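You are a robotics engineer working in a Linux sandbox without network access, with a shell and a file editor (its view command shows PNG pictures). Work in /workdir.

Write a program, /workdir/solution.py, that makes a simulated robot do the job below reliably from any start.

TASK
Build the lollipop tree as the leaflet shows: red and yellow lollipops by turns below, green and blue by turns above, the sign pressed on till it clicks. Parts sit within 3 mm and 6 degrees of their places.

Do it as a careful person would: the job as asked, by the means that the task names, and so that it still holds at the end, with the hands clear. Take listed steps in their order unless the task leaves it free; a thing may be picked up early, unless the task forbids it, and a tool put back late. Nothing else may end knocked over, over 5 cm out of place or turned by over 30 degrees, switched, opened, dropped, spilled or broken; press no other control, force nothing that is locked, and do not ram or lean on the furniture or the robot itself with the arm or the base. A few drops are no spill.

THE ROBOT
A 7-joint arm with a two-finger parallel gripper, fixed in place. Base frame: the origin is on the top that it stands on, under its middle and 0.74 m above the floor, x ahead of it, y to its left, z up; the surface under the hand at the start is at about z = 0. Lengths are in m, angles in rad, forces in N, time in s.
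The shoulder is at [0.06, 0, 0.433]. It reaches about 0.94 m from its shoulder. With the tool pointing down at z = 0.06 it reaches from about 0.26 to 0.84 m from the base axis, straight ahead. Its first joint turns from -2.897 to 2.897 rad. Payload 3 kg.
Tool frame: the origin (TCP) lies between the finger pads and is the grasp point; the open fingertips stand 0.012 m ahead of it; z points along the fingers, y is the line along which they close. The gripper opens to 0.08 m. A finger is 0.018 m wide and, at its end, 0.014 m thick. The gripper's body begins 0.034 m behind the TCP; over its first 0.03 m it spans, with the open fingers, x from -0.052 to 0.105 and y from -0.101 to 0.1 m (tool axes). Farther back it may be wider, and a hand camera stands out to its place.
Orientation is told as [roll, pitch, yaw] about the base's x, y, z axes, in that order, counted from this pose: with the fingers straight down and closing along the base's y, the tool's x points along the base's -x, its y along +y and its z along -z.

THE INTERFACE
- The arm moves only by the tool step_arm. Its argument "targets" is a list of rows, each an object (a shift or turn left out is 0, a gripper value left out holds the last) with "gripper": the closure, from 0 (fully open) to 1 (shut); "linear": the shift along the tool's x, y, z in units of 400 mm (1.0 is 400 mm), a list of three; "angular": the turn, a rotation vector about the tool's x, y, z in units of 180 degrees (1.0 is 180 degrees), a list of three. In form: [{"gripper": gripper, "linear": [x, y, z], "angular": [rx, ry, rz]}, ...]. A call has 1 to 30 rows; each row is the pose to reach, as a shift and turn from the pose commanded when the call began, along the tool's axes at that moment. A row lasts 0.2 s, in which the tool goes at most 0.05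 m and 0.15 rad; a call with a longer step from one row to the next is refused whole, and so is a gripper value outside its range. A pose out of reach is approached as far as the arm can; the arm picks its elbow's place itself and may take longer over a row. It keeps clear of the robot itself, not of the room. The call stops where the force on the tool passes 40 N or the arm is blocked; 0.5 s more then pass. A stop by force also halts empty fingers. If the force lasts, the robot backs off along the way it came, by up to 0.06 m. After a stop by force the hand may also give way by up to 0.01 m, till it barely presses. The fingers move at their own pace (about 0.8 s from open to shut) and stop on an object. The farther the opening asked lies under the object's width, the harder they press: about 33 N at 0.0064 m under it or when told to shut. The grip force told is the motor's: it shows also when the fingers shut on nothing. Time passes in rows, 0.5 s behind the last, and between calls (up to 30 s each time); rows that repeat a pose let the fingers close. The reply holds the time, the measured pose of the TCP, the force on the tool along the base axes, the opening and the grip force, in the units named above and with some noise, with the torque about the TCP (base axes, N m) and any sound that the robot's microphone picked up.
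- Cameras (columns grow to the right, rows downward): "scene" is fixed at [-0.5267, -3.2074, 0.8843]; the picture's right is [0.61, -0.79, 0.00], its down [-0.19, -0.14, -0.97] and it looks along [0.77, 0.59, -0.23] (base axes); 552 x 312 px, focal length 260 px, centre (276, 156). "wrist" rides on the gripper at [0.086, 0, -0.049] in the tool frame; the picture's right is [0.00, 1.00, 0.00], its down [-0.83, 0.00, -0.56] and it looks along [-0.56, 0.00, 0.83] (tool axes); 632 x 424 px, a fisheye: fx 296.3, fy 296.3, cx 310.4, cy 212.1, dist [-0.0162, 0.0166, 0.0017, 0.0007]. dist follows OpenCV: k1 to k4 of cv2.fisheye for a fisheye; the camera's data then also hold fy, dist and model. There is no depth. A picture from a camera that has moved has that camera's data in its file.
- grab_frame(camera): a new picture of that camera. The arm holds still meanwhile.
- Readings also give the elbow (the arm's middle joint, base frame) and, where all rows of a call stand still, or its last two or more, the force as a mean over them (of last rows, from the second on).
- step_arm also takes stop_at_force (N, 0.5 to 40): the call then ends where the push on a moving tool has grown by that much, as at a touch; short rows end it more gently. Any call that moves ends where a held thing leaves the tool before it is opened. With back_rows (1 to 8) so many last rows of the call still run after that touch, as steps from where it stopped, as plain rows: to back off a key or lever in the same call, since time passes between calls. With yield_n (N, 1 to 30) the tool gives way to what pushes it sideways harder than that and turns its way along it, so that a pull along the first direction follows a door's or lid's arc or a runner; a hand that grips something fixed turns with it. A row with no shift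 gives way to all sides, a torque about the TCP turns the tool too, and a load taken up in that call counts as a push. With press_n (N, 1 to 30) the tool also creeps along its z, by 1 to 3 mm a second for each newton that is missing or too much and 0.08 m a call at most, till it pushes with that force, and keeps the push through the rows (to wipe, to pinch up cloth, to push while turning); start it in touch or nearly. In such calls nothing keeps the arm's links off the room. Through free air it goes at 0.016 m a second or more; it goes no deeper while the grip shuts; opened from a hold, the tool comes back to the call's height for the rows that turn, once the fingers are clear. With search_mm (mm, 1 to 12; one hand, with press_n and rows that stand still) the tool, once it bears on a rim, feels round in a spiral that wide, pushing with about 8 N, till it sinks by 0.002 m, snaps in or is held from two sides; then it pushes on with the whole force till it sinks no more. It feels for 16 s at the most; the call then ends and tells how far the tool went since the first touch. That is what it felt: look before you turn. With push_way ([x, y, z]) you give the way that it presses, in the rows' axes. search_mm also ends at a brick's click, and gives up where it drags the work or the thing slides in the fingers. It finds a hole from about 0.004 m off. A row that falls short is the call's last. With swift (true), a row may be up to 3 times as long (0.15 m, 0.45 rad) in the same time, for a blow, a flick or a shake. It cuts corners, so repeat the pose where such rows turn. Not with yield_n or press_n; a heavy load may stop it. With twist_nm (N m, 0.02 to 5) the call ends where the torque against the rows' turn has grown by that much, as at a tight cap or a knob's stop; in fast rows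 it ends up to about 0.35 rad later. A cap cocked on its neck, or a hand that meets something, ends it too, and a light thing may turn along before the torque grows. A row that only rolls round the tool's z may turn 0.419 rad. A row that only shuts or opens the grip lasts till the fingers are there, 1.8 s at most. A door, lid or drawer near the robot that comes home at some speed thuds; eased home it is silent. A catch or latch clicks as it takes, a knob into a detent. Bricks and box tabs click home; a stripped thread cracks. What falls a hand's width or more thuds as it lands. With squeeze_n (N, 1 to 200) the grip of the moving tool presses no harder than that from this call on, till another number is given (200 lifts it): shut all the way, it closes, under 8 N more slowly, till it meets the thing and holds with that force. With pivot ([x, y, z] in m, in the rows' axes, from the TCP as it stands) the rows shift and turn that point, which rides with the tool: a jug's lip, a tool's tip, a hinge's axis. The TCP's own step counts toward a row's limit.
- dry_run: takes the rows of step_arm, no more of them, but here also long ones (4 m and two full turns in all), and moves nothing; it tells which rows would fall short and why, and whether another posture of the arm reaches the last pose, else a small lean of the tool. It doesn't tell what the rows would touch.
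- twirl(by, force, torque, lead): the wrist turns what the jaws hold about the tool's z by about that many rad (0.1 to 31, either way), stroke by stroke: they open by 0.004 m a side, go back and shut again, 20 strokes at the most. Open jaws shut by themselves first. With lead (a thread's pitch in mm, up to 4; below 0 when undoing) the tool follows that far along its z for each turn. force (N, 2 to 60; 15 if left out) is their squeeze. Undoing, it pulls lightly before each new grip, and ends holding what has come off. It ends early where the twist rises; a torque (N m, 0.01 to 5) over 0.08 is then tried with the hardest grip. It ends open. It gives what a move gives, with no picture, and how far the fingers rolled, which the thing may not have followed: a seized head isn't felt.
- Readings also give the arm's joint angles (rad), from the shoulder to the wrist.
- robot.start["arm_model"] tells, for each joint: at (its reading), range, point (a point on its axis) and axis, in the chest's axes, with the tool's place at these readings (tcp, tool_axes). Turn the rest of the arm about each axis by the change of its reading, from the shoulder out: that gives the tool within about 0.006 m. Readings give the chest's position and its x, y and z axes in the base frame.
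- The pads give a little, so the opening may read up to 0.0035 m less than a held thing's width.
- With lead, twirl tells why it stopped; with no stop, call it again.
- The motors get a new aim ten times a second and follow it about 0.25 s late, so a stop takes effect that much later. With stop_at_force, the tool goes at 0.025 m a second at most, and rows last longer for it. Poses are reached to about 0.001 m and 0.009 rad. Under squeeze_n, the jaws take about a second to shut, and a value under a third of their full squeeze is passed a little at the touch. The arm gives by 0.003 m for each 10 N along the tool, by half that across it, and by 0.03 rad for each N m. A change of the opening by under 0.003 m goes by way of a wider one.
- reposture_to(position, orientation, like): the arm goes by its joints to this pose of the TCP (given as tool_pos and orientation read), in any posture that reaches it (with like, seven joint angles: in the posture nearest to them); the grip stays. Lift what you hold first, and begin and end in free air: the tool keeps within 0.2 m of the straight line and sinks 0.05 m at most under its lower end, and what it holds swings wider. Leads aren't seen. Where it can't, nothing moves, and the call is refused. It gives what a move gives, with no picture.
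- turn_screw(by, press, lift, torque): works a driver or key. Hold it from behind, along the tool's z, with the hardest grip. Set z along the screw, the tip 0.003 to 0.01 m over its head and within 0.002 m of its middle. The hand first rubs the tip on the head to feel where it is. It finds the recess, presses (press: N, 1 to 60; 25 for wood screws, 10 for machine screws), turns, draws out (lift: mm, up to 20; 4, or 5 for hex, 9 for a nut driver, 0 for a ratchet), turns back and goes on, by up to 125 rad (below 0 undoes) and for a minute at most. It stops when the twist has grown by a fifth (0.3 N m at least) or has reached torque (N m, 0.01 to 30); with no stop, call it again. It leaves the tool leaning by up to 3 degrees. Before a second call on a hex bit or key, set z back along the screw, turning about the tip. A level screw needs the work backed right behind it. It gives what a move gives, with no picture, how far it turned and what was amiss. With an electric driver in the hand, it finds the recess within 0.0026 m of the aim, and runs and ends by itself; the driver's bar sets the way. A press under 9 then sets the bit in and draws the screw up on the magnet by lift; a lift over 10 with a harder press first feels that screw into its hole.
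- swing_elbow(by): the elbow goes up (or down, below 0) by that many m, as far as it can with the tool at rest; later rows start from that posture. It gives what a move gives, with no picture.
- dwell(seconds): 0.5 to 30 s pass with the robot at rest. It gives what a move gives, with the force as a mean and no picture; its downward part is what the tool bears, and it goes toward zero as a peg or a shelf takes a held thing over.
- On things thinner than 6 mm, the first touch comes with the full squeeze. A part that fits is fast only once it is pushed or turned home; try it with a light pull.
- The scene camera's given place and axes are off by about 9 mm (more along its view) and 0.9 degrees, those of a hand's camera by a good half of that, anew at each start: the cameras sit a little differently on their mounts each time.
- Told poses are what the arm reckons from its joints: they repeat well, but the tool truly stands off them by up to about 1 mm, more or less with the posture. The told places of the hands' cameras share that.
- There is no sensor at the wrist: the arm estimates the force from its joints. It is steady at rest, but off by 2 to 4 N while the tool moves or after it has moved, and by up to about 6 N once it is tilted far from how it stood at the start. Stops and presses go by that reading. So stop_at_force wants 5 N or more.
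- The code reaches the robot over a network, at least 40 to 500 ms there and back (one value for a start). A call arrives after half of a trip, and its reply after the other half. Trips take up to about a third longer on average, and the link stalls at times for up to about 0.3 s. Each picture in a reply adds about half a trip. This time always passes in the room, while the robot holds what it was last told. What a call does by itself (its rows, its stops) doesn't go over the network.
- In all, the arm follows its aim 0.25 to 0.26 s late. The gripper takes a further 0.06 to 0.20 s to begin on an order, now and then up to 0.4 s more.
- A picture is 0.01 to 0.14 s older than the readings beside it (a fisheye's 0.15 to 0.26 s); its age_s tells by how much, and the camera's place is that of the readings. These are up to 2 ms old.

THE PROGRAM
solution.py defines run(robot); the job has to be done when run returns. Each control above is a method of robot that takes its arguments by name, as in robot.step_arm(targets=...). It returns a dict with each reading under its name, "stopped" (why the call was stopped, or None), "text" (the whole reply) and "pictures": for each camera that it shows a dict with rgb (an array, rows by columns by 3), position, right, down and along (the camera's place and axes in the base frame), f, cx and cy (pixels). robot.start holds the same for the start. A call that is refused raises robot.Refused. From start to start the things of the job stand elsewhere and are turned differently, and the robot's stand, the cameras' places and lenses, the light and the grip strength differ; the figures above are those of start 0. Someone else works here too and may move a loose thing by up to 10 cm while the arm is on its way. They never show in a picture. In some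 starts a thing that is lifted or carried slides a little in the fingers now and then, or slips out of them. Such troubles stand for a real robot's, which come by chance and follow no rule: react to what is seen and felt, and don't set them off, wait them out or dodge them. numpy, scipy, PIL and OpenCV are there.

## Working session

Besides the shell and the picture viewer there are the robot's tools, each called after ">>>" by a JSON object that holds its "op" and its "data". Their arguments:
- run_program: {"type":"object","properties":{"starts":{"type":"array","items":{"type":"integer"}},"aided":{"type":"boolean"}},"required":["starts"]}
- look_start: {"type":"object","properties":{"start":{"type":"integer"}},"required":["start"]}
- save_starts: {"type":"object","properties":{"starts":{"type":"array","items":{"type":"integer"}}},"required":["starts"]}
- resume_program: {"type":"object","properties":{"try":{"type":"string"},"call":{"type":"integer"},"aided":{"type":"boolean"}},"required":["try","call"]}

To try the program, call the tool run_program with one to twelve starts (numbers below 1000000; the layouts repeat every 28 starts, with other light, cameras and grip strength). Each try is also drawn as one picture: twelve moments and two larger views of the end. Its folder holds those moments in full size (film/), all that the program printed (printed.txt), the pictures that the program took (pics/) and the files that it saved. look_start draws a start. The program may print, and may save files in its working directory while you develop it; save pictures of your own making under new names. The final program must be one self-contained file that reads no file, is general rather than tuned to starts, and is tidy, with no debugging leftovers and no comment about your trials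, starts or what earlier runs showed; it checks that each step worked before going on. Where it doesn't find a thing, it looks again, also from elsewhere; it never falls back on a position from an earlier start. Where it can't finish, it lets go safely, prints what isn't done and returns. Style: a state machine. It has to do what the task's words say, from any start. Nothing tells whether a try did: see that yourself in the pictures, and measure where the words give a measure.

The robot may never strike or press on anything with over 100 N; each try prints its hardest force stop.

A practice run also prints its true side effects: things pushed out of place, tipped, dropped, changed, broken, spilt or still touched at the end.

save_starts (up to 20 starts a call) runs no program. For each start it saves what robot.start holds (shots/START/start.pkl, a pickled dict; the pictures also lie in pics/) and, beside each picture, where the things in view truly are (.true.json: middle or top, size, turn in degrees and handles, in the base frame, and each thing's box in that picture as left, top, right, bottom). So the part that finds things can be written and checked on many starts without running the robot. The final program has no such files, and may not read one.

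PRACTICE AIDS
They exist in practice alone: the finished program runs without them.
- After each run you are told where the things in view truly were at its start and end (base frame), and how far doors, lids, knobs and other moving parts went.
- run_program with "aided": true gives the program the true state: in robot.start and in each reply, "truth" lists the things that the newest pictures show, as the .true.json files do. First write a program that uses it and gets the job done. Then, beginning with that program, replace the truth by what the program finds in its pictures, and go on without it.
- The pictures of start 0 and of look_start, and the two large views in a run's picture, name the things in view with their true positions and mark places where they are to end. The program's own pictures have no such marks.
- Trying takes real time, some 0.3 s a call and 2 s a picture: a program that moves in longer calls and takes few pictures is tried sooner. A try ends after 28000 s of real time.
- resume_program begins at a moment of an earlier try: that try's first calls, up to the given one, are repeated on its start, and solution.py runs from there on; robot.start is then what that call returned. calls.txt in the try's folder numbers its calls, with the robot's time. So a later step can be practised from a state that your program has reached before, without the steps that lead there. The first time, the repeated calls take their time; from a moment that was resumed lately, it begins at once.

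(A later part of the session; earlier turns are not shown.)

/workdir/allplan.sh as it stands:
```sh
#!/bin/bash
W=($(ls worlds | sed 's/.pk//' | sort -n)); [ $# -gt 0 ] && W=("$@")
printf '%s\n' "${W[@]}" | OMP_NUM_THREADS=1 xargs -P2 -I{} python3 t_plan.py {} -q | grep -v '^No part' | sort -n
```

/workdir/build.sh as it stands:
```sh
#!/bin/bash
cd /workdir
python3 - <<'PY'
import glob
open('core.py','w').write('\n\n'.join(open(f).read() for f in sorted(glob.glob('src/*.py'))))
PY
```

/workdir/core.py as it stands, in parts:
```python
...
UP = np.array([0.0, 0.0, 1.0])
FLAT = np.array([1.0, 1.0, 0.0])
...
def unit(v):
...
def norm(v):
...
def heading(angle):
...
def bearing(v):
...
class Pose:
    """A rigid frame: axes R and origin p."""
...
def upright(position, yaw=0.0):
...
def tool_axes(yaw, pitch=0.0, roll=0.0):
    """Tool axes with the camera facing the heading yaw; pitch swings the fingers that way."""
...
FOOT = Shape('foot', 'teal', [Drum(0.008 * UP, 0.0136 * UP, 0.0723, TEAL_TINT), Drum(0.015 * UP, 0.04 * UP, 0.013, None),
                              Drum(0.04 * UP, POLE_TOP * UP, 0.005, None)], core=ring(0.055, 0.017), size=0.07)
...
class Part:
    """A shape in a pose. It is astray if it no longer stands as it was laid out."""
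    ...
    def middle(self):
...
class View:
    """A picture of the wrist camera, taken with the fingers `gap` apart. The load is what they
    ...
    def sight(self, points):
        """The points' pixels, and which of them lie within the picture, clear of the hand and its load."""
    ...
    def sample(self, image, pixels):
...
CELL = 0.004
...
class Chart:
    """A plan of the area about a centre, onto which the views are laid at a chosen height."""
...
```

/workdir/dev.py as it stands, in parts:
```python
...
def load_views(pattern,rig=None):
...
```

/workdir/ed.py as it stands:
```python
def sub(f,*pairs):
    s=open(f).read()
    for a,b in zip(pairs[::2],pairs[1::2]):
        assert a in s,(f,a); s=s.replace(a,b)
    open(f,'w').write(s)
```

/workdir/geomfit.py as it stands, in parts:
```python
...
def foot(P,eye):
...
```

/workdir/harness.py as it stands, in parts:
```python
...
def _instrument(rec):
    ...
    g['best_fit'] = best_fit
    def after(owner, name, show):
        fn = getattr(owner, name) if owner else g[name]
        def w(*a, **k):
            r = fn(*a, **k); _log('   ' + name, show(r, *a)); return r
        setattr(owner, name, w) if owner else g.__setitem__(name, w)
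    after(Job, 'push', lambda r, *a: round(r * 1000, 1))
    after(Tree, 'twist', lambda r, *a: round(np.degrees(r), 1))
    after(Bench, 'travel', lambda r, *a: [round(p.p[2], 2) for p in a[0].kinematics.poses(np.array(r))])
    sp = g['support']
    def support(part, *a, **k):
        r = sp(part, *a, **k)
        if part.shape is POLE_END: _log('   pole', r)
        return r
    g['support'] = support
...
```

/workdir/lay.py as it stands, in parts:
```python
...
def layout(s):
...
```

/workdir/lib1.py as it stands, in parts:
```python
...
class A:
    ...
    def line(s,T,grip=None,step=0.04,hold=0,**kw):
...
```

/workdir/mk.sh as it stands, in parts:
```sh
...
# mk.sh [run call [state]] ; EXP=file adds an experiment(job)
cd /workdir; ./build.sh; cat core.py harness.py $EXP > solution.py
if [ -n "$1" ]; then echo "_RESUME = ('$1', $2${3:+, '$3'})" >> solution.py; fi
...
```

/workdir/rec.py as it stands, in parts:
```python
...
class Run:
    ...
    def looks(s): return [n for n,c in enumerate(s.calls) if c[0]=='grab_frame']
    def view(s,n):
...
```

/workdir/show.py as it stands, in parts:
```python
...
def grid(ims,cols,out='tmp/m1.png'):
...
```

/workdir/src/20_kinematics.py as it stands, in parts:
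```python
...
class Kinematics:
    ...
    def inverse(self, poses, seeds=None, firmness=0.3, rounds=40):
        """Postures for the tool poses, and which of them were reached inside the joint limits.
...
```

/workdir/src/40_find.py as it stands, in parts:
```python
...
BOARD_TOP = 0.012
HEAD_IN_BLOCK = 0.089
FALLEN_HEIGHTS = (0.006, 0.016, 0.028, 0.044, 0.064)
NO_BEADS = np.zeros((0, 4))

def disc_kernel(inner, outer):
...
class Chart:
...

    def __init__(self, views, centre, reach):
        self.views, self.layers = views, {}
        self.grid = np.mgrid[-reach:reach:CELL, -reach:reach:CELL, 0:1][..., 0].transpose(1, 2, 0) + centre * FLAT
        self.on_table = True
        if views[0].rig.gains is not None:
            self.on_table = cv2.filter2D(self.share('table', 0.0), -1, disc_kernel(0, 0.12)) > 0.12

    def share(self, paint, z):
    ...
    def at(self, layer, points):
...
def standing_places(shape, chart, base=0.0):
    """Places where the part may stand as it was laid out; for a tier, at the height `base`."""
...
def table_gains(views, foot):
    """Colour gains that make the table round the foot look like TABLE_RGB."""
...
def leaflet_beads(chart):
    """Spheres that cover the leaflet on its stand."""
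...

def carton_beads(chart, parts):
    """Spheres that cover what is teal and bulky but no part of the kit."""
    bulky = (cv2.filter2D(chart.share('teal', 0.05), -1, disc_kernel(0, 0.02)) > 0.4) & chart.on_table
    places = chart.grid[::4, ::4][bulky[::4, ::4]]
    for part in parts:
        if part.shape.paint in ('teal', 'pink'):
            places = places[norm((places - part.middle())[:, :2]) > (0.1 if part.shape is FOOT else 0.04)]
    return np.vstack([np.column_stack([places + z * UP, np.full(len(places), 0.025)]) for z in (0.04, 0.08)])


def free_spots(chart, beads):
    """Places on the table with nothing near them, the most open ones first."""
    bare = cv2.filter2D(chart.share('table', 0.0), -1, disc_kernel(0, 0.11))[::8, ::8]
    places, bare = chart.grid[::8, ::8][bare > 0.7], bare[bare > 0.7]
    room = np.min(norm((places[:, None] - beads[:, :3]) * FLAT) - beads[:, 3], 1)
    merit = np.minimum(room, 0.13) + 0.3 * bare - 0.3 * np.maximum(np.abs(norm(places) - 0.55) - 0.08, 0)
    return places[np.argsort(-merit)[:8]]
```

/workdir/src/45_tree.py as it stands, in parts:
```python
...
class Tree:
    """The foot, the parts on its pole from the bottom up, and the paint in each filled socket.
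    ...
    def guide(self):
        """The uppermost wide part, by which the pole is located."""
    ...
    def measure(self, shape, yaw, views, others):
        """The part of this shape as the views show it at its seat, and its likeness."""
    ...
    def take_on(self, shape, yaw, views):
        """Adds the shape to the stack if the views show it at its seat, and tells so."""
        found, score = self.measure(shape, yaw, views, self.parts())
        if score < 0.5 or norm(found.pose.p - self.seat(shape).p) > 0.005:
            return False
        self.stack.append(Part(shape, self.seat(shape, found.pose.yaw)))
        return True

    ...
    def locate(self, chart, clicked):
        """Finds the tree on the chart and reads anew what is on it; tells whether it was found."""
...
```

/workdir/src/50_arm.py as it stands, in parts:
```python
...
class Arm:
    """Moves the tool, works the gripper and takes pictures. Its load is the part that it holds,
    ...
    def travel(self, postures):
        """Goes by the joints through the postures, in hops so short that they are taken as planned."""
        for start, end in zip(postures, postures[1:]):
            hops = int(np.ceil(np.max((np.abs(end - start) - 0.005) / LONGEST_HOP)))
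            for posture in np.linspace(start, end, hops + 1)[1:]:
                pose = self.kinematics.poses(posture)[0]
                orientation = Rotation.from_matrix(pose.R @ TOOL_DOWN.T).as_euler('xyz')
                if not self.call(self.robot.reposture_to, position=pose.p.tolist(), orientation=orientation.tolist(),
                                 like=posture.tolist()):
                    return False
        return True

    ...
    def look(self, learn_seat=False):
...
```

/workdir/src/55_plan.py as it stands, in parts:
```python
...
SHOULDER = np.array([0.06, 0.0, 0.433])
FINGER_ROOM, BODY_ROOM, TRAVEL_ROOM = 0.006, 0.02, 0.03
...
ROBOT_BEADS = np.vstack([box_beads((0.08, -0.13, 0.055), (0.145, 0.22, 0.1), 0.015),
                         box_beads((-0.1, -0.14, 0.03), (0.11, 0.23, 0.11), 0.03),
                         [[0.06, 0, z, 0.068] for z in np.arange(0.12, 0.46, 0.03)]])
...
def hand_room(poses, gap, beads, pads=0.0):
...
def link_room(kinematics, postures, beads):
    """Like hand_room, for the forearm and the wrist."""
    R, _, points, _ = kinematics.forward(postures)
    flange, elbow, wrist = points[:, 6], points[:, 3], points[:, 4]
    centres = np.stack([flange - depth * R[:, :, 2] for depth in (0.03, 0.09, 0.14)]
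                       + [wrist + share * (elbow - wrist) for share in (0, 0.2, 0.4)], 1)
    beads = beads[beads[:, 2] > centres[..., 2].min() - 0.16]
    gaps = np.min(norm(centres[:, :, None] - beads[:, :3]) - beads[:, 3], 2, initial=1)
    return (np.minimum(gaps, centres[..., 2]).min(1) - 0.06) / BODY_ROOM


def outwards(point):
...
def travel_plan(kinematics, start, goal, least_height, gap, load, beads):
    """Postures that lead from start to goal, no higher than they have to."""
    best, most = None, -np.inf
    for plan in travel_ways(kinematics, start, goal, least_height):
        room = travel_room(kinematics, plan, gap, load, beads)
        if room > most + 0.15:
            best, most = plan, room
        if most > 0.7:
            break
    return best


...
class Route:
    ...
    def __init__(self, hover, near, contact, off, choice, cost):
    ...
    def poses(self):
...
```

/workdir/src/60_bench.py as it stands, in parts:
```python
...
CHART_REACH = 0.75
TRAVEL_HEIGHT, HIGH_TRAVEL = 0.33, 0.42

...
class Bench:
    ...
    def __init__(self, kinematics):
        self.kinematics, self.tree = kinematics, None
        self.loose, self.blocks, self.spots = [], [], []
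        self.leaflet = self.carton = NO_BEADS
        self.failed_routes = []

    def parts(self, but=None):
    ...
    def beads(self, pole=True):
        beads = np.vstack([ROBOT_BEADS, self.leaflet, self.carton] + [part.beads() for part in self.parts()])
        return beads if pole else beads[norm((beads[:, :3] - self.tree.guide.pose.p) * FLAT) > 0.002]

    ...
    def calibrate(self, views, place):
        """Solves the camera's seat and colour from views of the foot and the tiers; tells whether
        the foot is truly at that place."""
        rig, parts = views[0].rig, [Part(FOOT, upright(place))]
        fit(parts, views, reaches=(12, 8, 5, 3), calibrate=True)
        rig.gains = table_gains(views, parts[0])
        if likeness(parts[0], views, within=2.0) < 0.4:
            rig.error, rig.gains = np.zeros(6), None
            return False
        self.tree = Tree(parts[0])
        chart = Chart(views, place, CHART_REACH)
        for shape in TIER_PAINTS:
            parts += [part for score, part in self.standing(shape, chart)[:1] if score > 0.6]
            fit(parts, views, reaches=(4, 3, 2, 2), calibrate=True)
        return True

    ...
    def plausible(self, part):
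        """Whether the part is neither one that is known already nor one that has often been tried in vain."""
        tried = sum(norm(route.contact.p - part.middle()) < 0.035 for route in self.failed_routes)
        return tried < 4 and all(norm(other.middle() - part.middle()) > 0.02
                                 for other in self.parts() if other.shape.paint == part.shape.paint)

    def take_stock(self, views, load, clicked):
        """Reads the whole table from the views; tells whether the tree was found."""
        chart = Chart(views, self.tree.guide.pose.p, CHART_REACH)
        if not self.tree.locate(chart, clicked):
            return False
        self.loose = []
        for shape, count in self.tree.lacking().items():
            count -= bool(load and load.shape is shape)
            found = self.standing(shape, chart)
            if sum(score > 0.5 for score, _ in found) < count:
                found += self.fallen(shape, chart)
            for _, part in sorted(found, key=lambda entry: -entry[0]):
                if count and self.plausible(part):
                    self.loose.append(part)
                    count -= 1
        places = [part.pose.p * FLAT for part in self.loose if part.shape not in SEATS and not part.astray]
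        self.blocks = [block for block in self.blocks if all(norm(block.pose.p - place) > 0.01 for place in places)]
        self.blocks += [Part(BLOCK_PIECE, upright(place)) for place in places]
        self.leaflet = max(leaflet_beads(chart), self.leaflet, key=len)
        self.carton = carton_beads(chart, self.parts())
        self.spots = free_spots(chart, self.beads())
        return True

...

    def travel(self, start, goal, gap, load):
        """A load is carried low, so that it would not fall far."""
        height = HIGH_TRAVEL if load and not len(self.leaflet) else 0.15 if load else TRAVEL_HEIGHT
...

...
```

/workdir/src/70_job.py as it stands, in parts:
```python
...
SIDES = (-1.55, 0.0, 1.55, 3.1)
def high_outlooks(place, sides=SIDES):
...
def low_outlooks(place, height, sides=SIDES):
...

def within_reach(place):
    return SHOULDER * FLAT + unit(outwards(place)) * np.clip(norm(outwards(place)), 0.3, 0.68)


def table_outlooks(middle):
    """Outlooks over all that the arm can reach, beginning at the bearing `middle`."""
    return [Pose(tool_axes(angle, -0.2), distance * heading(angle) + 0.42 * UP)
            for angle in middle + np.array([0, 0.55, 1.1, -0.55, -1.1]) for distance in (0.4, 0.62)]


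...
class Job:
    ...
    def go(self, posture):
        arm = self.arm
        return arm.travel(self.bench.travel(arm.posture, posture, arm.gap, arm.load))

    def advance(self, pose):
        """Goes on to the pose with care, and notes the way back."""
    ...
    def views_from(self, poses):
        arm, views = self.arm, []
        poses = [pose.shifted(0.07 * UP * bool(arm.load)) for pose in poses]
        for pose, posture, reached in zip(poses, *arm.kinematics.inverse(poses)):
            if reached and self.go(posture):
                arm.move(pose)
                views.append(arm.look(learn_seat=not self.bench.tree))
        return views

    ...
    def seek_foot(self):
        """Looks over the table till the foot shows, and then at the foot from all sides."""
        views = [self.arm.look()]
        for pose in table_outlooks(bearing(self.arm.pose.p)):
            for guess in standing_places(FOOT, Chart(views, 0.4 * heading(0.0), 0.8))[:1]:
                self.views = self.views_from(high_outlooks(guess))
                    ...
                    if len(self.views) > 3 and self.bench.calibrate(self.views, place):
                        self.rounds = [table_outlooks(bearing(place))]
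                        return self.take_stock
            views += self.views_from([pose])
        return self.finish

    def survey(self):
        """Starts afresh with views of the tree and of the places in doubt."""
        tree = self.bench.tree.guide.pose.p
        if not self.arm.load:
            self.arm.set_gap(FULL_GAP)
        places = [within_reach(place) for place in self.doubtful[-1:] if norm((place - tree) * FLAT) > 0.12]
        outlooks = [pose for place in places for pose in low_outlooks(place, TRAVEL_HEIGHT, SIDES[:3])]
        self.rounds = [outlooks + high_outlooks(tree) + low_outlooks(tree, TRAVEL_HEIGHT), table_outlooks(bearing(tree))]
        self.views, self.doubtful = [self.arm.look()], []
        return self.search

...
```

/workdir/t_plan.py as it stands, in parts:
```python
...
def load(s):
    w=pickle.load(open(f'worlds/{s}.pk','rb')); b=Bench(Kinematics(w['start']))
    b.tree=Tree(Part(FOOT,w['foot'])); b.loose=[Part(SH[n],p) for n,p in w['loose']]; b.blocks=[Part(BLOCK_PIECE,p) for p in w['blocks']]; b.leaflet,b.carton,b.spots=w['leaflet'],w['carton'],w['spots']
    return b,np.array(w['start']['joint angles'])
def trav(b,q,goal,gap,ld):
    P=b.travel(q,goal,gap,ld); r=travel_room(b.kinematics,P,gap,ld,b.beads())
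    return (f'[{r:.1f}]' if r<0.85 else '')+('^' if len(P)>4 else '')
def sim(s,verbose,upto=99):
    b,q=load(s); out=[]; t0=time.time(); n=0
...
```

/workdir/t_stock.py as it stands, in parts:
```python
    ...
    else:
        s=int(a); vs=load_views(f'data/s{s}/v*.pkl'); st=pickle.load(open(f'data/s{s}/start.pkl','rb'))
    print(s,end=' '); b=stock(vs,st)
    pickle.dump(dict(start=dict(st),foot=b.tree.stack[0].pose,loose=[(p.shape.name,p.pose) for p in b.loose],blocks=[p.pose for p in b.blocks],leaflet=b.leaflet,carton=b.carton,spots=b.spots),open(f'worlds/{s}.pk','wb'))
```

View /workdir/runs/019_start3/film.png

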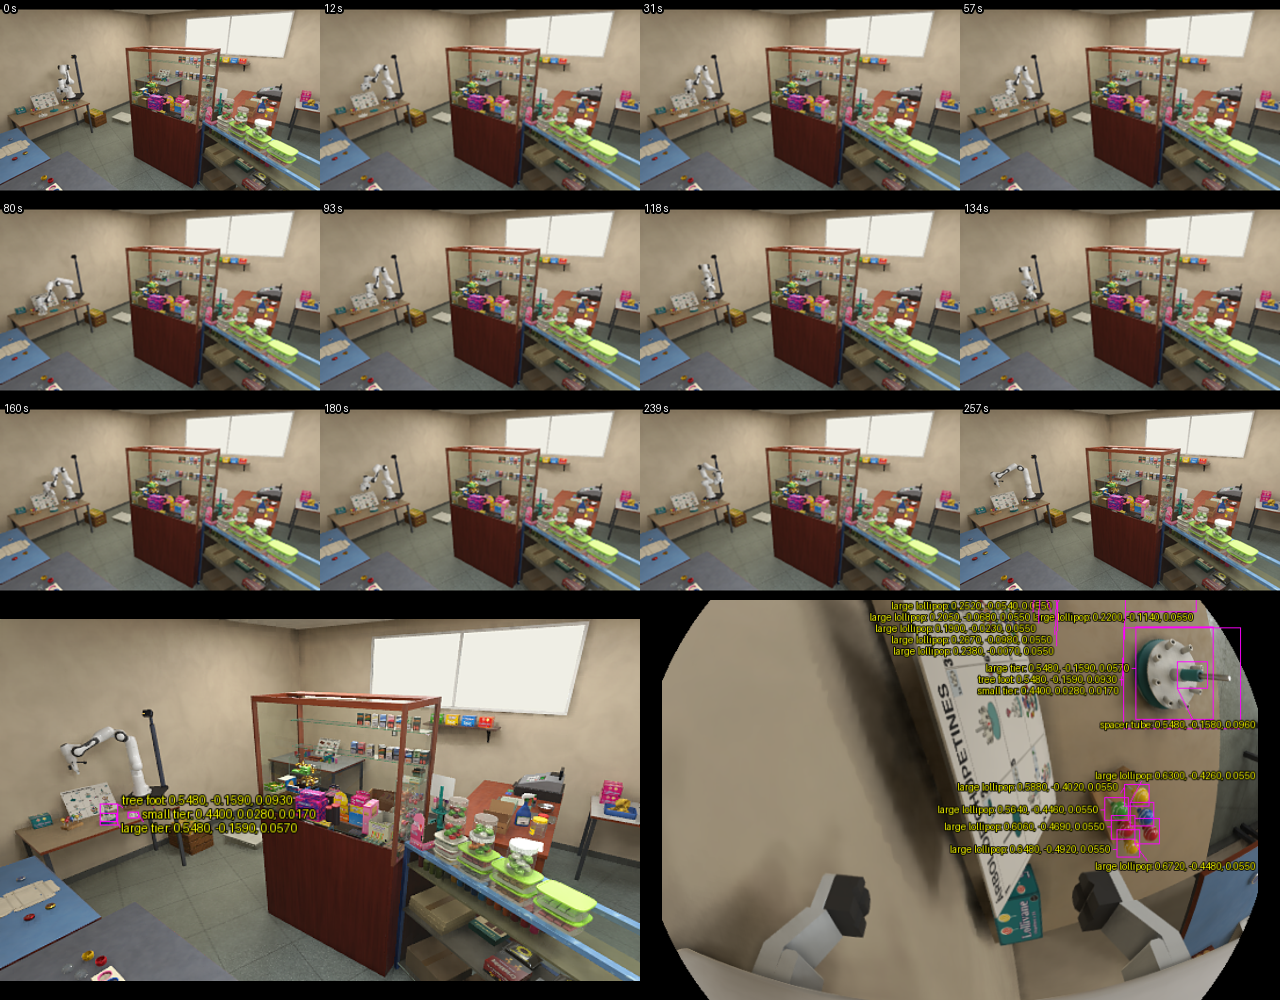

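```bash
cd /workdir; cat > t_tab.py <<'E'
from t_stock import *
ims=[]
for a in sys.argv[1:]:
    if a.startswith('r'):
        R=Run(a[1:]); s=int(R.dir.split('start')[1])%28; looks=R.looks()[1:9]; vs=[R.view(n) for n in looks]
        for v in vs: v.rig=vs[0].rig
    else: s=int(a); vs=load_views(f'data/s{s}/v*.pkl')
    w=pickle.load(open(f'worlds/{s}.pk','rb')); ch=Chart(vs,w['foot'].p,1.0)
    acc=[]
    for v in vs:
        px,sh=v.sight(ch.grid); acc.append(np.where(sh[...,None],v.sample(v.rgb,px),np.nan))
    im=np.nan_to_num(np.nanmedian(acc,0)).astype(np.uint8)[:,:,::-1].copy()
    def P(p): c=(np.array(p[:2])-ch.grid[0,0,:2])/CELL; return (int(c[1]),int(c[0]))
    L=w['leaflet']; cv2.line(im,P(L[0]),P(L[21]),(0,0,255),1); cv2.line(im,P(L[-22]),P(L[-1]),(255,0,0),1); cv2.circle(im,P((0,0)),5,(0,255,255),2)
    for sp in w['spots']: cv2.circle(im,P(sp),2,(0,255,0),-1)
    for h in {6:[(-.037,.619)],3:[(.2555,-.464)]}.get(s,[]): cv2.circle(im,P(h),25,(255,0,255),1)
    n=unit((L[-1,:3]-L[21,:3])*FLAT); print(s,'normal',round(np.degrees(bearing(n))),'top edge',round(L[-1,:3]@n,3),'foot',round(w['foot'].p@n,3))
    im=cv2.resize(im,(420,420),interpolation=cv2.INTER_AREA); cv2.putText(im,str(s),(4,14),0,0.5,(0,255,255),1); ims.append(im)
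show.grid(ims,3)
E
python3 -W ignore t_tab.py r018s6 3 r018s0 r018s1 10 11 r018s15 21 27
```

```text
6 normal 134 top edge 0.415 foot 0.074
3 normal -138 top edge 0.114 foot -0.301
0 normal 94 top edge 0.326 foot 0.041
1 normal -134 top edge 0.156 foot -0.243
10 normal -94 top edge 0.107 foot -0.311
11 normal 102 top edge 0.201 foot -0.046
15 normal -94 top edge 0.084 foot -0.323
21 normal -134 top edge 0.162 foot -0.304
27 normal 86 top edge 0.394 foot 0.103
```

View /workdir/tmp/m1.png

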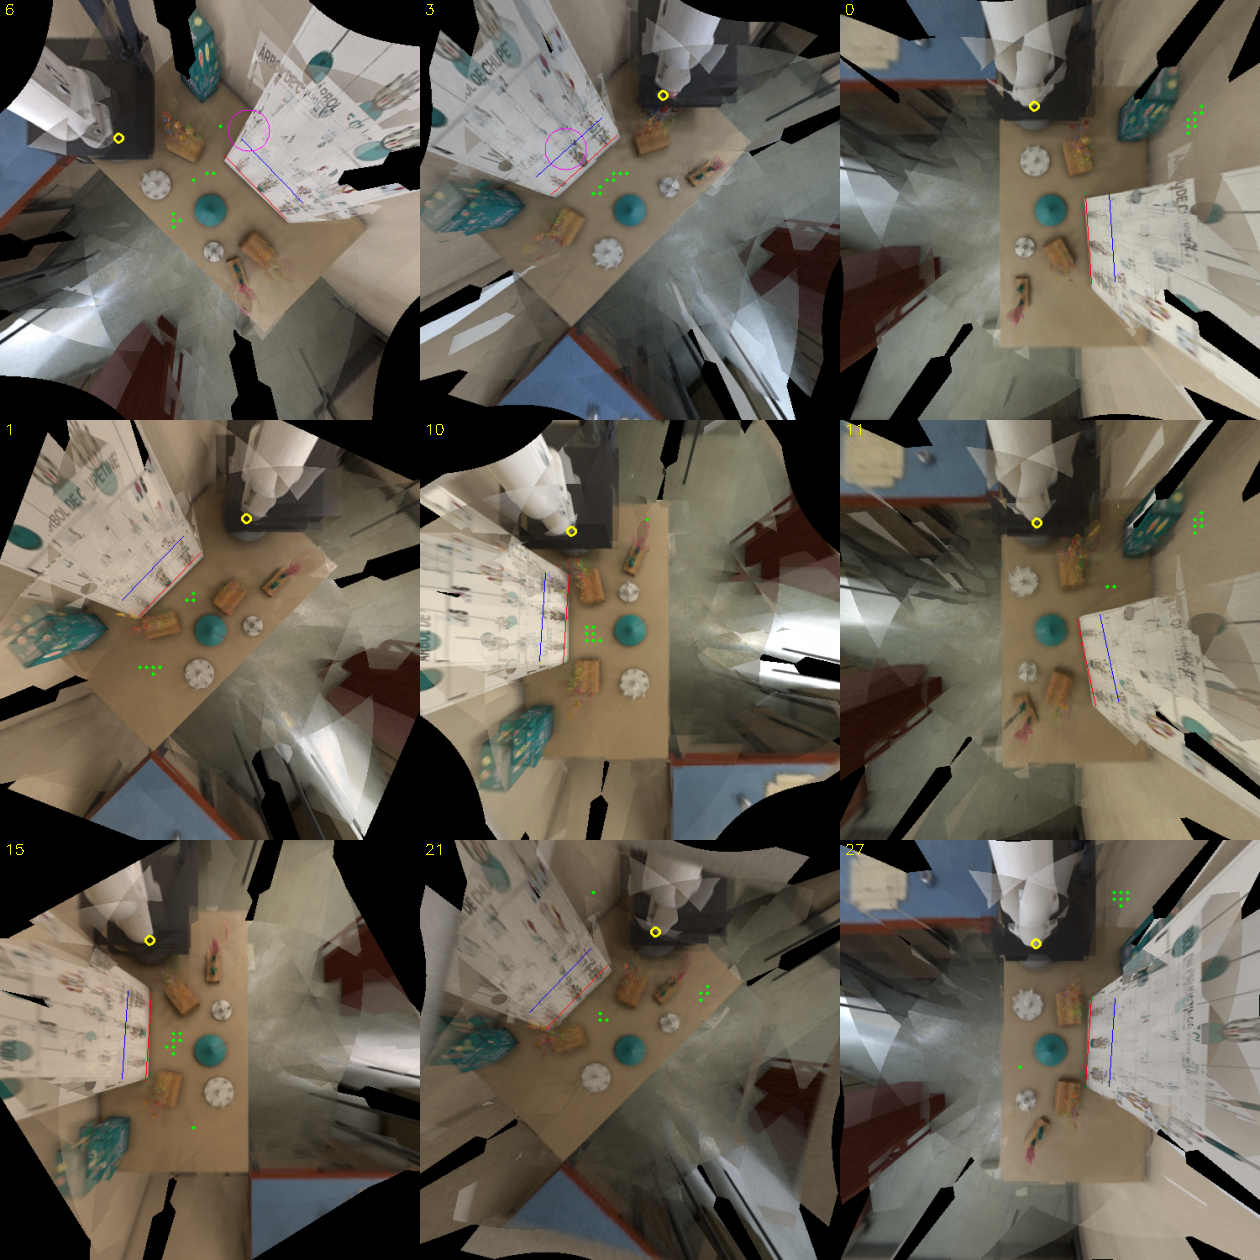

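```bash
cd /workdir; python3 - <<'E'
from ed import sub
sub('src/40_find.py',
'''def carton_beads(chart, parts):
    """Spheres that cover what is teal and bulky but no part of the kit."""
    bulky = (cv2.filter2D(chart.share('teal', 0.05), -1, disc_kernel(0, 0.02)) > 0.4) & chart.on_table
    places = chart.grid[::4, ::4][bulky[::4, ::4]]
    for part in parts:
        if part.shape.paint in ('teal', 'pink'):
            places = places[norm((places - part.middle())[:, :2]) > (0.1 if part.shape is FOOT else 0.04)]
    return np.vstack([np.column_stack([places + z * UP, np.full(len(places), 0.025)]) for z in (0.04, 0.08)])
''','''def carton_beads(chart, foot):
    """Spheres that cover what is teal and bulky, other than the foot."""
    bulky = (cv2.filter2D(chart.share('teal', 0.05), -1, disc_kernel(0, 0.04)) > 0.3) & chart.on_table
    places = chart.grid[::4, ::4][bulky[::4, ::4]]
    places = places[norm((places - foot) * FLAT) > 0.12]
    return np.vstack([np.column_stack([places + z * UP, np.full(len(places), 0.025)]) for z in (0.04, 0.08)])


def table_frame(chart, foot):
    """A frame on the table's front edge, next to the foot, with its x pointing across the table."""
    table, best, frame = chart.share('table', 0.0), -np.inf, None
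    backs, sides = np.arange(0.1, 0.4, CELL), np.linspace(-0.55, 0.55, 45)
    for yaw in np.arange(0, 2 * np.pi, np.pi / 180):
        lines = foot * FLAT - backs[:, None, None] * heading(yaw) + sides[:, None] * heading(yaw + np.pi / 2)
        profile = chart.at(table, lines).mean(1)
        drops = profile[:-4] - profile[4:]
        if drops.max() > best:
            best, frame = drops.max(), upright(foot * FLAT - backs[drops.argmax() + 2] * heading(yaw), yaw)
            table_frame.log = getattr(table_frame, 'log', []) 
        table_frame.log.append(drops.max())
    return frame
''')
E
./build.sh; cat > t_tab.py <<'E'
from t_stock import *
ims=[]
for a in sys.argv[1:]:
    if a.startswith('r'):
        R=Run(a[1:]); s=int(R.dir.split('start')[1])%28; looks=R.looks()[1:9]; vs=[R.view(n) for n in looks]
        for v in vs: v.rig=vs[0].rig
    else: s=int(a); vs=load_views(f'data/s{s}/v*.pkl')
    w=pickle.load(open(f'worlds/{s}.pk','rb')); vs[0].rig.gains=table_gains(vs,Part(FOOT,w['foot'])); ch=Chart(vs,w['foot'].p,0.75)
    table_frame.log=[]; F=table_frame(ch,w['foot'].p); L=np.array(table_frame.log); k=L.argmax(); second=np.roll(L,-k)[15:-15].max()
    C=carton_beads(ch,w['foot'].p); Fi=F.inverse()
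    print(s,'yaw',round(np.degrees(F.yaw)),'foot',Fi(w['foot'].p)[:2].round(3),round(L.max(),2),round(second,2),'base',Fi([0,0,0])[:2].round(2),'leaflet top',Fi(w['leaflet'][[-22,-1],:3])[:,0],'carton',len(C),*([Fi(C[:,:3]).min(0)[:2],Fi(C[:,:3]).max(0)[:2]] if len(C) else []),'old',Fi(w['carton'][:,:3]).min(0)[:2],Fi(w['carton'][:,:3]).max(0)[:2],'hit',[Fi([*h,0])[0].round(3) for h in {6:[(-.037,.619)],3:[(.2555,-.464)]}.get(s,[])])
    P=np.array([Fi(p.p) for n,p in w['loose']]); print('     parts',P.min(0)[:2],P.max(0)[:2])
E
python3 -W ignore t_tab.py r018s6 3 r018s0 r018s1 10 11 r018s15 21 27 18 r017s2
```

```text
6 yaw 135 foot [0.23 0.  ] 0.87 0.35 base [0.17 0.55] leaflet top [0.58 0.57] carton 180 [0.54 0.34] [0.74 0.52] old [0.54 0.35] [0.74 0.52] hit [np.float64(0.631)]
     parts [ 0.1  -0.33] [0.4  0.35]
3 yaw -135 foot [ 0.19 -0.  ] 0.7 0.34 base [ 0.47 -0.5 ] leaflet top [0.62 0.6 ] carton 332 [0.51 0.29] [0.73 0.59] old [0.52 0.29] [0.72 0.57] hit [np.float64(0.615)]
     parts [ 0.07 -0.4 ] [0.39 0.31]
0 yaw 91 foot [0.24 0.  ] 0.83 0.39 base [0.17 0.49] leaflet top [0.52 0.54] carton 212 [ 0.54 -0.03] [0.87 0.45] old [0.55 0.31] [0.73 0.45] hit []
     parts [ 0.1  -0.42] [0.4  0.29]
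1 yaw -134 foot [0.21 0.  ] 0.87 0.34 base [ 0.45 -0.5 ] leaflet top [0.61 0.61] carton 284 [0.52 0.29] [0.76 0.55] old [0.53 0.29] [0.76 0.55] hit []
     parts [ 0.08 -0.41] [0.43 0.19]
10 yaw -90 foot [0.18 0.  ] 0.72 0.27 base [ 0.46 -0.47] leaflet top [0.61 0.58] carton 298 [0.5  0.31] [0.72 0.58] old [0.51 0.32] [0.71 0.58] hit []
     parts [ 0.15 -0.37] [0.4  0.26]
11 yaw 90 foot [0.22 0.  ] 0.56 0.31 base [0.16 0.51] leaflet top [0.46 0.55] carton 170 [0.55 0.01] [0.85 0.48] old [0.53 0.33] [0.74 0.49] hit []
     parts [ 0.1 -0.4] [0.35 0.32]
15 yaw -89 foot [0.18 0.  ] 0.94 0.38 base [ 0.46 -0.53] leaflet top [0.6  0.56] carton 310 [0.52 0.28] [0.74 0.54] old [0.54 0.28] [0.73 0.54] hit []
     parts [ 0.12 -0.42] [0.41 0.22]
21 yaw -135 foot [0.15 0.  ] 0.87 0.28 base [ 0.46 -0.48] leaflet top [0.61 0.62] carton 284 [0.5  0.31] [0.71 0.57] old [0.51 0.24] [0.73 0.55] hit []
     parts [ 0.11 -0.37] [0.43 0.22]
27 yaw 90 foot [0.23 0.  ] 0.5 0.24 base [0.16 0.51] leaflet top [0.54 0.51] carton 76 [0.54 0.35] [0.65 0.46] old [0.55 0.37] [0.62 0.46] hit []
     parts [ 0.12 -0.43] [0.34 0.24]
18 yaw -135 foot [0.15 0.  ] 0.77 0.3 base [ 0.46 -0.47] leaflet top [0.6  0.57] carton 242 [0.5  0.32] [0.69 0.54] old [0.51 0.23] [0.71 0.58] hit []
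     parts [ 0.08 -0.4 ] [0.37 0.34]
2 yaw -135 foot [ 0.18 -0.  ] 0.93 0.38 base [ 0.47 -0.46] leaflet top [0.58 0.5 ] carton 364 [0.52 0.18] [1.03 0.61] old [0.52 0.18] [1.01 0.6 ] hit []
     parts [ 0.11 -0.33] [0.44 0.37]
```

```bash
cd /workdir; python3 - <<'E'
from ed import sub
sub('src/40_find.py',
'''            table_frame.log = getattr(table_frame, 'log', []) 
        table_frame.log.append(drops.max())
''','',
'np.arange(0.1, 0.4, CELL)','np.arange(0.06, 0.4, CELL)',
'''HEAD_IN_BLOCK = 0.089
''','''HEAD_IN_BLOCK = 0.089
TABLE_DEPTH = 0.71
''',
'''    def __init__(self, views, centre, reach):''','''    def __init__(self, views, centre, reach, table=None):''',
'''        if views[0].rig.gains is not None:
            self.on_table = cv2.filter2D(self.share('table', 0.0), -1, disc_kernel(0, 0.12)) > 0.12
''','''        if table:
            self.depth = table.inverse()(self.grid)[..., 0]
            self.on_table = ((cv2.filter2D(self.share('table', 0.0), -1, disc_kernel(0, 0.12)) > 0.12)
                             & (self.depth > -0.01) & (self.depth < TABLE_DEPTH))
''',
'''    bare = cv2.filter2D(chart.share('table', 0.0), -1, disc_kernel(0, 0.11))[::8, ::8]
''','''    bare = cv2.filter2D(chart.share('table', 0.0), -1, disc_kernel(0, 0.11))
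    bare = (bare * (chart.depth > 0.12) * (chart.depth < TABLE_DEPTH - 0.2))[::8, ::8]
''')
sub('src/55_plan.py',
'''for share in (0, 0.2, 0.4)], 1)
    beads = beads[beads[:, 2] > centres[..., 2].min() - 0.16]
''','''for share in (0, 0.2, 0.4, 1)], 1)
    beads = beads[beads[:, 2] + beads[:, 3] > centres[..., 2].min() - 0.13]
''',
'"""Like hand_room, for the forearm and the wrist."""','"""Like hand_room, for the wrist, the forearm and the elbow."""',
'''    """Postures that lead from start to goal, no higher than they have to."""
    best, most = None, -np.inf
''','''    """Postures that lead from start to goal, no higher than they have to; None if there is no room."""
    best, most = None, -0.7
''')
sub('src/60_bench.py',
'''TRAVEL_HEIGHT, HIGH''','''WALL_RADIUS = 50.0
TRAVEL_HEIGHT, HIGH''',
'''        self.kinematics, self.tree = kinematics, None
''','''        self.kinematics, self.tree, self.table = kinematics, None, None
''',
'self.leaflet = self.carton = NO_BEADS','self.leaflet = self.carton = self.wall = NO_BEADS',
'''        beads = np.vstack([ROBOT_BEADS, self.leaflet, self.carton] + [part.beads() for part in self.parts()])
''','''        beads = np.vstack([ROBOT_BEADS, self.wall, self.leaflet, self.carton] + [part.beads() for part in self.parts()])
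''',
'''        """Solves the camera's seat and colour from views of the foot and the tiers; tells whether
        the foot is truly at that place."""''','''        """Solves the camera's seat and colour from views of the foot and the tiers, and finds the table
        and the wall behind it, as one huge bead. Tells whether the foot is truly at that place."""''',
'''        self.tree = Tree(parts[0])
        chart = Chart(views, place, CHART_REACH)
''','''        self.tree, self.table = Tree(parts[0]), table_frame(Chart(views, place, CHART_REACH), place)
        self.wall = np.append(self.table([TABLE_DEPTH + WALL_RADIUS, 0, 0.4]), WALL_RADIUS)[None]
        chart = Chart(views, place, CHART_REACH, self.table)
''',
'''        """Whether the part is neither one that is known already nor one that has often been tried in vain."""
        tried = sum(norm(route.contact.p - part.middle()) < 0.035 for route in self.failed_routes)
        return tried < 4 and all(norm(other.middle() - part.middle()) > 0.02
                                 for other in self.parts() if other.shape.paint == part.shape.paint)
''','''        """Whether the part is not known already, no print on leaflet or carton, and not often tried in vain."""
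        middle, printed = part.middle(), np.vstack([self.leaflet, self.carton])
        known = [other.middle() for other in self.parts() if other.shape.paint == part.shape.paint]
        return (all(norm(place - middle) > 0.02 for place in known)
                and np.all(norm(printed[:, :3] - middle) > printed[:, 3] + 0.005)
                and sum(norm(route.contact.p - middle) < 0.035 for route in self.failed_routes) < 4)
''',
'''        chart = Chart(views, self.tree.guide.pose.p, CHART_REACH)
        if not self.tree.locate(chart, clicked):
            return False
''','''        chart = Chart(views, self.table([0.3, 0, 0]), CHART_REACH, self.table)
        if not self.tree.locate(chart, clicked):
            return False
        self.leaflet = max(leaflet_beads(chart), self.leaflet, key=len)
        self.carton = carton_beads(chart, self.tree.guide.pose.p)
''',
'''        self.leaflet = max(leaflet_beads(chart), self.leaflet, key=len)
        self.carton = carton_beads(chart, self.parts())
''','',
'''    def travel(self, start''','''    def outlook_place(self, place):
        """The place nearest to this one over which the hand is well within reach and away from the wall."""
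        place = place - max(self.table.inverse()(place)[0] - TABLE_DEPTH + 0.25, 0) * self.table.R[:, 0]
        return SHOULDER * FLAT + unit(outwards(place)) * np.clip(norm(outwards(place)), 0.3, 0.68)

    def travel(self, start''')
sub('src/45_tree.py',"found, score = self.measure(shape, yaw, views, self.parts())","found, score = self.measure(shape, yaw, views, self.stack[1:])")
sub('src/50_arm.py','''        """Goes by the joints through the postures, in hops so short that they are taken as planned."""
''','''        """Goes by the joints through the postures, in hops so short that they are taken as planned."""
''')
sub('src/70_job.py',
'''def within_reach(place):
    return SHOULDER * FLAT + unit(outwards(place)) * np.clip(norm(outwards(place)), 0.3, 0.68)


def table_outlooks(middle):
    """Outlooks over all that the arm can reach, beginning at the bearing `middle`."""
    return [Pose(tool_axes(angle, -0.2), distance * heading(angle) + 0.42 * UP)
            for angle in middle + np.array([0, 0.55, 1.1, -0.55, -1.1]) for distance in (0.4, 0.62)]
''','''def table_outlooks(table):
    """Outlooks along the middle of the table, from one end to the other."""
    places = [table([0.28, side, 0]) for side in (-0.45, -0.22, 0.22, 0.45)]
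    return [pose for place in places if norm(outwards(place)) > 0.25 for pose in high_outlooks(place, SIDES[:3])]
''',
'''        arm = self.arm
        return arm.travel(self.bench.travel(arm.posture, posture, arm.gap, arm.load))
''','''        arm = self.arm
        postures = self.bench.travel(arm.posture, posture, arm.gap, arm.load)
        return bool(postures) and arm.travel(postures)
''',
'''        for pose, posture, reached in zip(poses, *arm.kinematics.inverse(poses)):
            if reached and self.go(posture):
''','''        rooms = hand_room(poses, arm.gap, self.bench.beads(), TRAVEL_ROOM)
        for pose, room, posture, reached in zip(poses, rooms, *arm.kinematics.inverse(poses)):
            if reached and room > 0.9 and self.go(posture):
''',
'''        """Looks over the table till the foot shows, and then at the foot from all sides."""
        views = [self.arm.look()]
        for pose in table_outlooks(bearing(self.arm.pose.p)):
''','''        """Looks about from where the hand is till the foot shows, and then at the foot from all sides."""
        views, here = [self.arm.look()], self.arm.pose.p
        for side in SIDES + SIDES:
''',
'''                        self.rounds = [table_outlooks(bearing(place))]
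''','''                        self.rounds = [table_outlooks(self.bench.table)]
''',
'''            views += self.views_from([pose])
''','''            views += self.views_from([Pose(tool_axes(bearing(here) + side), here * FLAT + HIGH_TRAVEL * UP)])
''',
'''        tree = self.bench.tree.guide.pose.p
        if not''','''        bench, tree = self.bench, self.bench.tree.guide.pose.p
        if not''',
'[within_reach(place) for','[bench.outlook_place(place) for',
'''        self.rounds = [outlooks + high_outlooks(tree) + low_outlooks(tree, TRAVEL_HEIGHT), table_outlooks(bearing(tree))]
''','''        self.rounds = [outlooks + high_outlooks(tree) + low_outlooks(tree, TRAVEL_HEIGHT), table_outlooks(bench.table)]
''')
sub('harness.py',"lambda r, *a: [round(p.p[2], 2) for p in a[0].kinematics.poses(np.array(r))])","lambda r, *a: r and [round(float(p.p[2]), 2) for p in a[0].kinematics.poses(np.array(r))])")
sub('t_stock.py',"spots=b.spots)","spots=b.spots,wall=b.wall,table=b.table)")
sub('t_plan.py',"b.leaflet,b.carton,b.spots=w['leaflet'],w['carton'],w['spots']","b.leaflet,b.carton,b.spots,b.wall,b.table=w['leaflet'],w['carton'],w['spots'],w['wall'],w['table']",
"    P=b.travel(q,goal,gap,ld); r=","    P=b.travel(q,goal,gap,ld)\n    if not P: return '[NONE]'\n    r=")
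E
./mk.sh; (OMP_NUM_THREADS=1 python3 t_stock.py r018s0 r018s1 r018s6 r018s15 r017s2 & OMP_NUM_THREADS=1 python3 t_stock.py 3 10 11 18 21 27 > tmp/o2; wait; cat tmp/o2) | cut -c1-60; cat > t_seek.py <<'E'
from rec import *
from lay import layout
import types
for s in range(28):
    if s==16: continue
    st=pickle.load(open(f'shots/{s}/start.pkl','rb')); arm=Arm(types.SimpleNamespace(start=st)); v=View(st['pictures']['wrist'],arm.rig,.08)
    P=standing_places(FOOT,Chart([v],0.4*heading(0.0),0.8)); t=[t for t in layout(s) if 'foot' in t['name']][0]['centre']
    print(s,len(P),round(norm((P[0]-t)*FLAT),3) if len(P) else None,end=' | ')
E
python3 t_seek.py
```

```text
0 True True 1.00 16 330 190 8 6s 19s lar:0.97 spa:0.97 sma:0
1 True True 1.00 16 330 266 8 6s 19s lar:0.97 spa:0.98 sma:0
6 True True 1.00 16 330 158 8 5s 18s lar:0.97 spa:0.98 sma:0
15 True True 1.00 16 330 298 8 5s 18s lar:0.97 spa:0.99 sma:
2 True True 1.00 16 330 314 8 6s 20s lar:0.98 spa:0.99 sma:0
3 True True 1.00 16 330 302 8 5s 17s lar:0.98 spa:1.00 sma:0
10 True True 1.00 16 330 248 8 6s 18s lar:0.98 spa:0.98 sma:
11 True True 1.00 16 330 172 8 5s 18s lar:0.96 spa:1.00 sma:
18 True True 1.00 16 330 240 8 5s 17s lar:0.98 spa:1.00 0.73
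21 True True 1.00 16 330 248 8 6s 20s lar:0.98 spa:0.99 sma:
27 True True 1.00 16 330 66 8 6s 19s lar:0.97 spa:0.98 sma:0
0 1 0.004 | 1 2 0.016 | 2 2 0.005 | 3 1 0.014 | 4 1 0.0 | 5 2 0.006 | 6 1 0.014 | 7 1 0.011 | 8 2 0.01 | 9 3 0.021 | 10 2 0.014 | 11 1 0.012 | 12 1 0.004 | 13 1 0.015 | 14 1 0.011 | 15 1 0.01 | 17 1 0.009 | 18 1 0.008 | 19 2 0.001 | 20 2 0.004 | 21 1 0.007 | 22 1 0.011 | 23 2 0.012 | 24 1 0.004 | 25 1 0.006 | 26 1 0.019 | 27 1 0.012 | 
```

```bash
cd /workdir
(nice -n 15 ./allplan.sh 2 3 10 15 21 18 1 > tmp/plan.txt 2>&1 &)
```

```text
(no output)
```

>>> {"op": "run_program", "data": {"starts": [6,3]}}

```text
start 6: the program ran to its end; ended at 2337 s after 1398 calls; force stops 0; side effects: lt high pop1 on the floor; picture: runs/020_start6/film.png
truly, at the start (base frame, m): tree foot middle [0.342, 0.433, 0.093], turned 50.0 degrees; large lollipop middle [0.044, 0.266, 0.055], turned 63.0 degrees; large lollipop middle [0.539, 0.635, 0.055], turned 89.0 degrees; large lollipop middle [0.021, 0.332, 0.055], turned 143.0 degrees; large lollipop middle [0.471, 0.631, 0.055], turned 169.0 degrees; large lollipop middle [0.534, 0.704, 0.055], turned -151.0 degrees; large lollipop middle [0.087, 0.352, 0.055], turned -97.0 degrees; large lollipop middle [0.509, 0.598, 0.055], turned -71.0 degrees; large lollipop middle [-0.001, 0.289, 0.055], turned -17.0 degrees; large tier middle [0.221, 0.179, 0.017], turned 44.0 degrees; large lollipop middle [0.572, 0.671, 0.055], turned 49.0 degrees; large lollipop middle [0.064, 0.309, 0.055], turned 103.0 degrees; large lollipop middle [0.043, 0.374, 0.055], turned 143.0 degrees; large lollipop middle [0.503, 0.667, 0.055], turned 169.0 degrees; small tier middle [0.536, 0.449, 0.017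], turned 51.0 degrees; spacer tube middle [0.602, 0.546, 0.034], turned 21.0 degrees
truly, at the end (base frame, m): tree foot middle [0.342, 0.433, 0.093], turned 50.0 degrees; large lollipop middle [0.408, 0.467, 0.094], turned 120.0 degrees; large lollipop middle [0.27, 0.456, 0.094], turned -102.0 degrees; large lollipop middle [0.376, 0.366, 0.094], turned 179.0 degrees; large lollipop middle [0.319, 0.361, 0.094], turned -163.0 degrees; large lollipop middle [0.307, 0.5, 0.094], turned -42.0 degrees; large lollipop middle [0.413, 0.41, 0.094], turned 112.0 degrees; large lollipop middle [0.274, 0.399, 0.094], turned 53.0 degrees; large lollipop middle [0.364, 0.504, 0.094], turned -73.0 degrees; large tier middle [0.341, 0.433, 0.057], turned 72.0 degrees; large lollipop middle [0.314, 0.48, 0.172], turned 100.0 degrees; large lollipop middle [0.293, 0.406, 0.17], turned 114.0 degrees; large lollipop middle [0.367, 0.385, 0.172], turned 65.0 degrees; small tier middle [0.341, 0.434, 0.135], turned -151.0 degrees; swirl sign middle [0.342, 0.433, 0.208], turned -151.0 degrees; lollipop block middle [0.044, 0.321, 0.015], turned 63.0 degrees
The spacer did not go onto the pole.
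The yellow lollipop has slid in the fingers.
The yellow lollipop has slid in the fingers.
The yellow lollipop has slid in the fingers.
The yellow lollipop has slid in the fingers.
The red lollipop has slid in the fingers.
The red lollipop has slid in the fingers.
The red lollipop has slid in the fingers.
The red lollipop has slid in the fingers.
The red lollipop has slid in the fingers.
The red lollipop has slid in the fingers.
The red lollipop has slid in the fingers.
The yellow lollipop has slid in the fingers.
The yellow lollipop has slid in the fingers.
The yellow lollipop has slid in the fingers.
The yellow lollipop has slid in the fingers.
The yellow lollipop has slid in the fingers.
The yellow lollipop has slid in the fingers.
The yellow lollipop has slid in the fingers.
The red lollipop has slid in the fingers.
The red lollipop has slid in the fingers.
The red lollipop has slid in the fingers.
The red lollipop has slid in the fingers.
The red lollipop has slid in the fingers.
The red lollipop has slid in the fingers.
The red lollipop has slid in the fingers.
The red lollipop has slid in the fingers.
The yellow lollipop has slid in the fingers.
The yellow lollipop has slid in the fingers.
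The yellow lollipop has slid in the fingers.
The yellow lollipop has slid in the fingers.
The yellow lollipop has slid in the fingers.
The green lollipop has slid in the fingers.
The green lollipop has slid in the fingers.
The green lollipop has slid in the fingers.
The green lollipop has slid in the fingers.
The green lollipop has slid in the fingers.
The green lollipop has slid in the fingers.
The green lollipop has slid in the fingers.
The blue lollipop has slid in the fingers.
The green lollipop has slid in the fingers.
The green lollipop has slid in the fingers.
The green lollipop has slid in the fingers.
The green lollipop has slid in the fingers.
The green lollipop has slid in the fingers.
The green lollipop has slid in the fingers.
The green lollipop has slid in the fingers.
The stick did not meet the bottom of its socket.
The stick did not meet the bottom of its socket.
Not on the tree: 1 x green lollipop
calls 1398 clock 2337.3 real 2659

start 3: the program ran to its end; ended at 1027 s after 551 calls; force stops 0; side effects: none; picture: runs/020_start3/film.png
truly, at the start (base frame, m): tree foot middle [0.548, -0.159, 0.093], turned 117.0 degrees; large lollipop middle [0.672, -0.448, 0.055], turned 151.0 degrees; large lollipop middle [0.252, -0.054, 0.055], turned 148.0 degrees; large lollipop middle [0.606, -0.469, 0.055], turned -129.0 degrees; large lollipop middle [0.588, -0.402, 0.055], turned -9.0 degrees; large lollipop middle [0.267, -0.098, 0.055], turned -12.0 degrees; large lollipop middle [0.648, -0.492, 0.055], turned 71.0 degrees; large tier middle [0.75, -0.266, 0.017], turned 129.0 degrees; large lollipop middle [0.238, -0.007, 0.055], turned 108.0 degrees; large lollipop middle [0.63, -0.426, 0.055], turned -169.0 degrees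; large lollipop middle [0.564, -0.446, 0.055], turned -129.0 degrees; small tier middle [0.44, 0.028, 0.017], turned 149.0 degrees; spacer tube middle [0.398, 0.154, 0.034], turned 129.0 degrees; swirl sign middle [0.353, 0.208, 0.051], turned -171.0 degrees; peg board middle [0.376, 0.181, 0.013], turned 129.0 degrees; lollipop block middle [0.229, -0.06, 0.015], turned 108.0 degrees
truly, at the end (base frame, m): tree foot middle [0.548, -0.159, 0.093], turned 117.0 degrees; large lollipop middle [0.672, -0.448, 0.055], turned 151.0 degrees; large lollipop middle [0.252, -0.054, 0.055], turned 148.0 degrees; large lollipop middle [0.495, -0.313, 0.01], turned -92.0 degrees; large lollipop middle [0.22, -0.114, 0.055], turned -132.0 degrees; large lollipop middle [0.19, -0.023, 0.055], turned -92.0 degrees; large lollipop middle [0.473, -0.158, 0.094], turned 62.0 degrees; large lollipop middle [0.267, -0.098, 0.055], turned -12.0 degrees; large lollipop middle [0.648, -0.492, 0.055], turned 71.0 degrees; large tier middle [0.548, -0.159, 0.057], turned -90.0 degrees; large lollipop middle [0.238, -0.007, 0.055], turned 108.0 degrees; large lollipop middle [0.63, -0.425, 0.055], turned -169.0 degrees; large lollipop middle [0.564, -0.446, 0.055], turned -129.0 degrees; large lollipop middle [0.205, -0.068, 0.055], turned -132.0 degrees; small tier middle [0.548, -0.159, 0.135], turned 40.0 degrees; swirl sign middle [0.548, -0.159, 0.208], turned 139.0 degrees
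The small tier has slid in the fingers.
The small tier did not go onto the pole.
The red lollipop has slid in the fingers.
The red lollipop has slid in the fingers.
The red lollipop has slid in the fingers.
The red lollipop has slid in the fingers.
The red lollipop has slid in the fingers.
The way to the tree was cut short.
The red lollipop has slipped out of the fingers.
The way to the tree was cut short.
The red lollipop has slipped out of the fingers.
The stick did not meet the bottom of its socket.
The stick did not meet the bottom of its socket.
The way to the tree was cut short.
The stick did not meet the bottom of its socket.
The stick did not meet the bottom of its socket.
The way to the tree was cut short.
Not on the tree: 4 x red lollipop, 3 x yellow lollipop, 2 x green lollipop, 2 x blue lollipop
calls 551 clock 1027.0 real 1020
```

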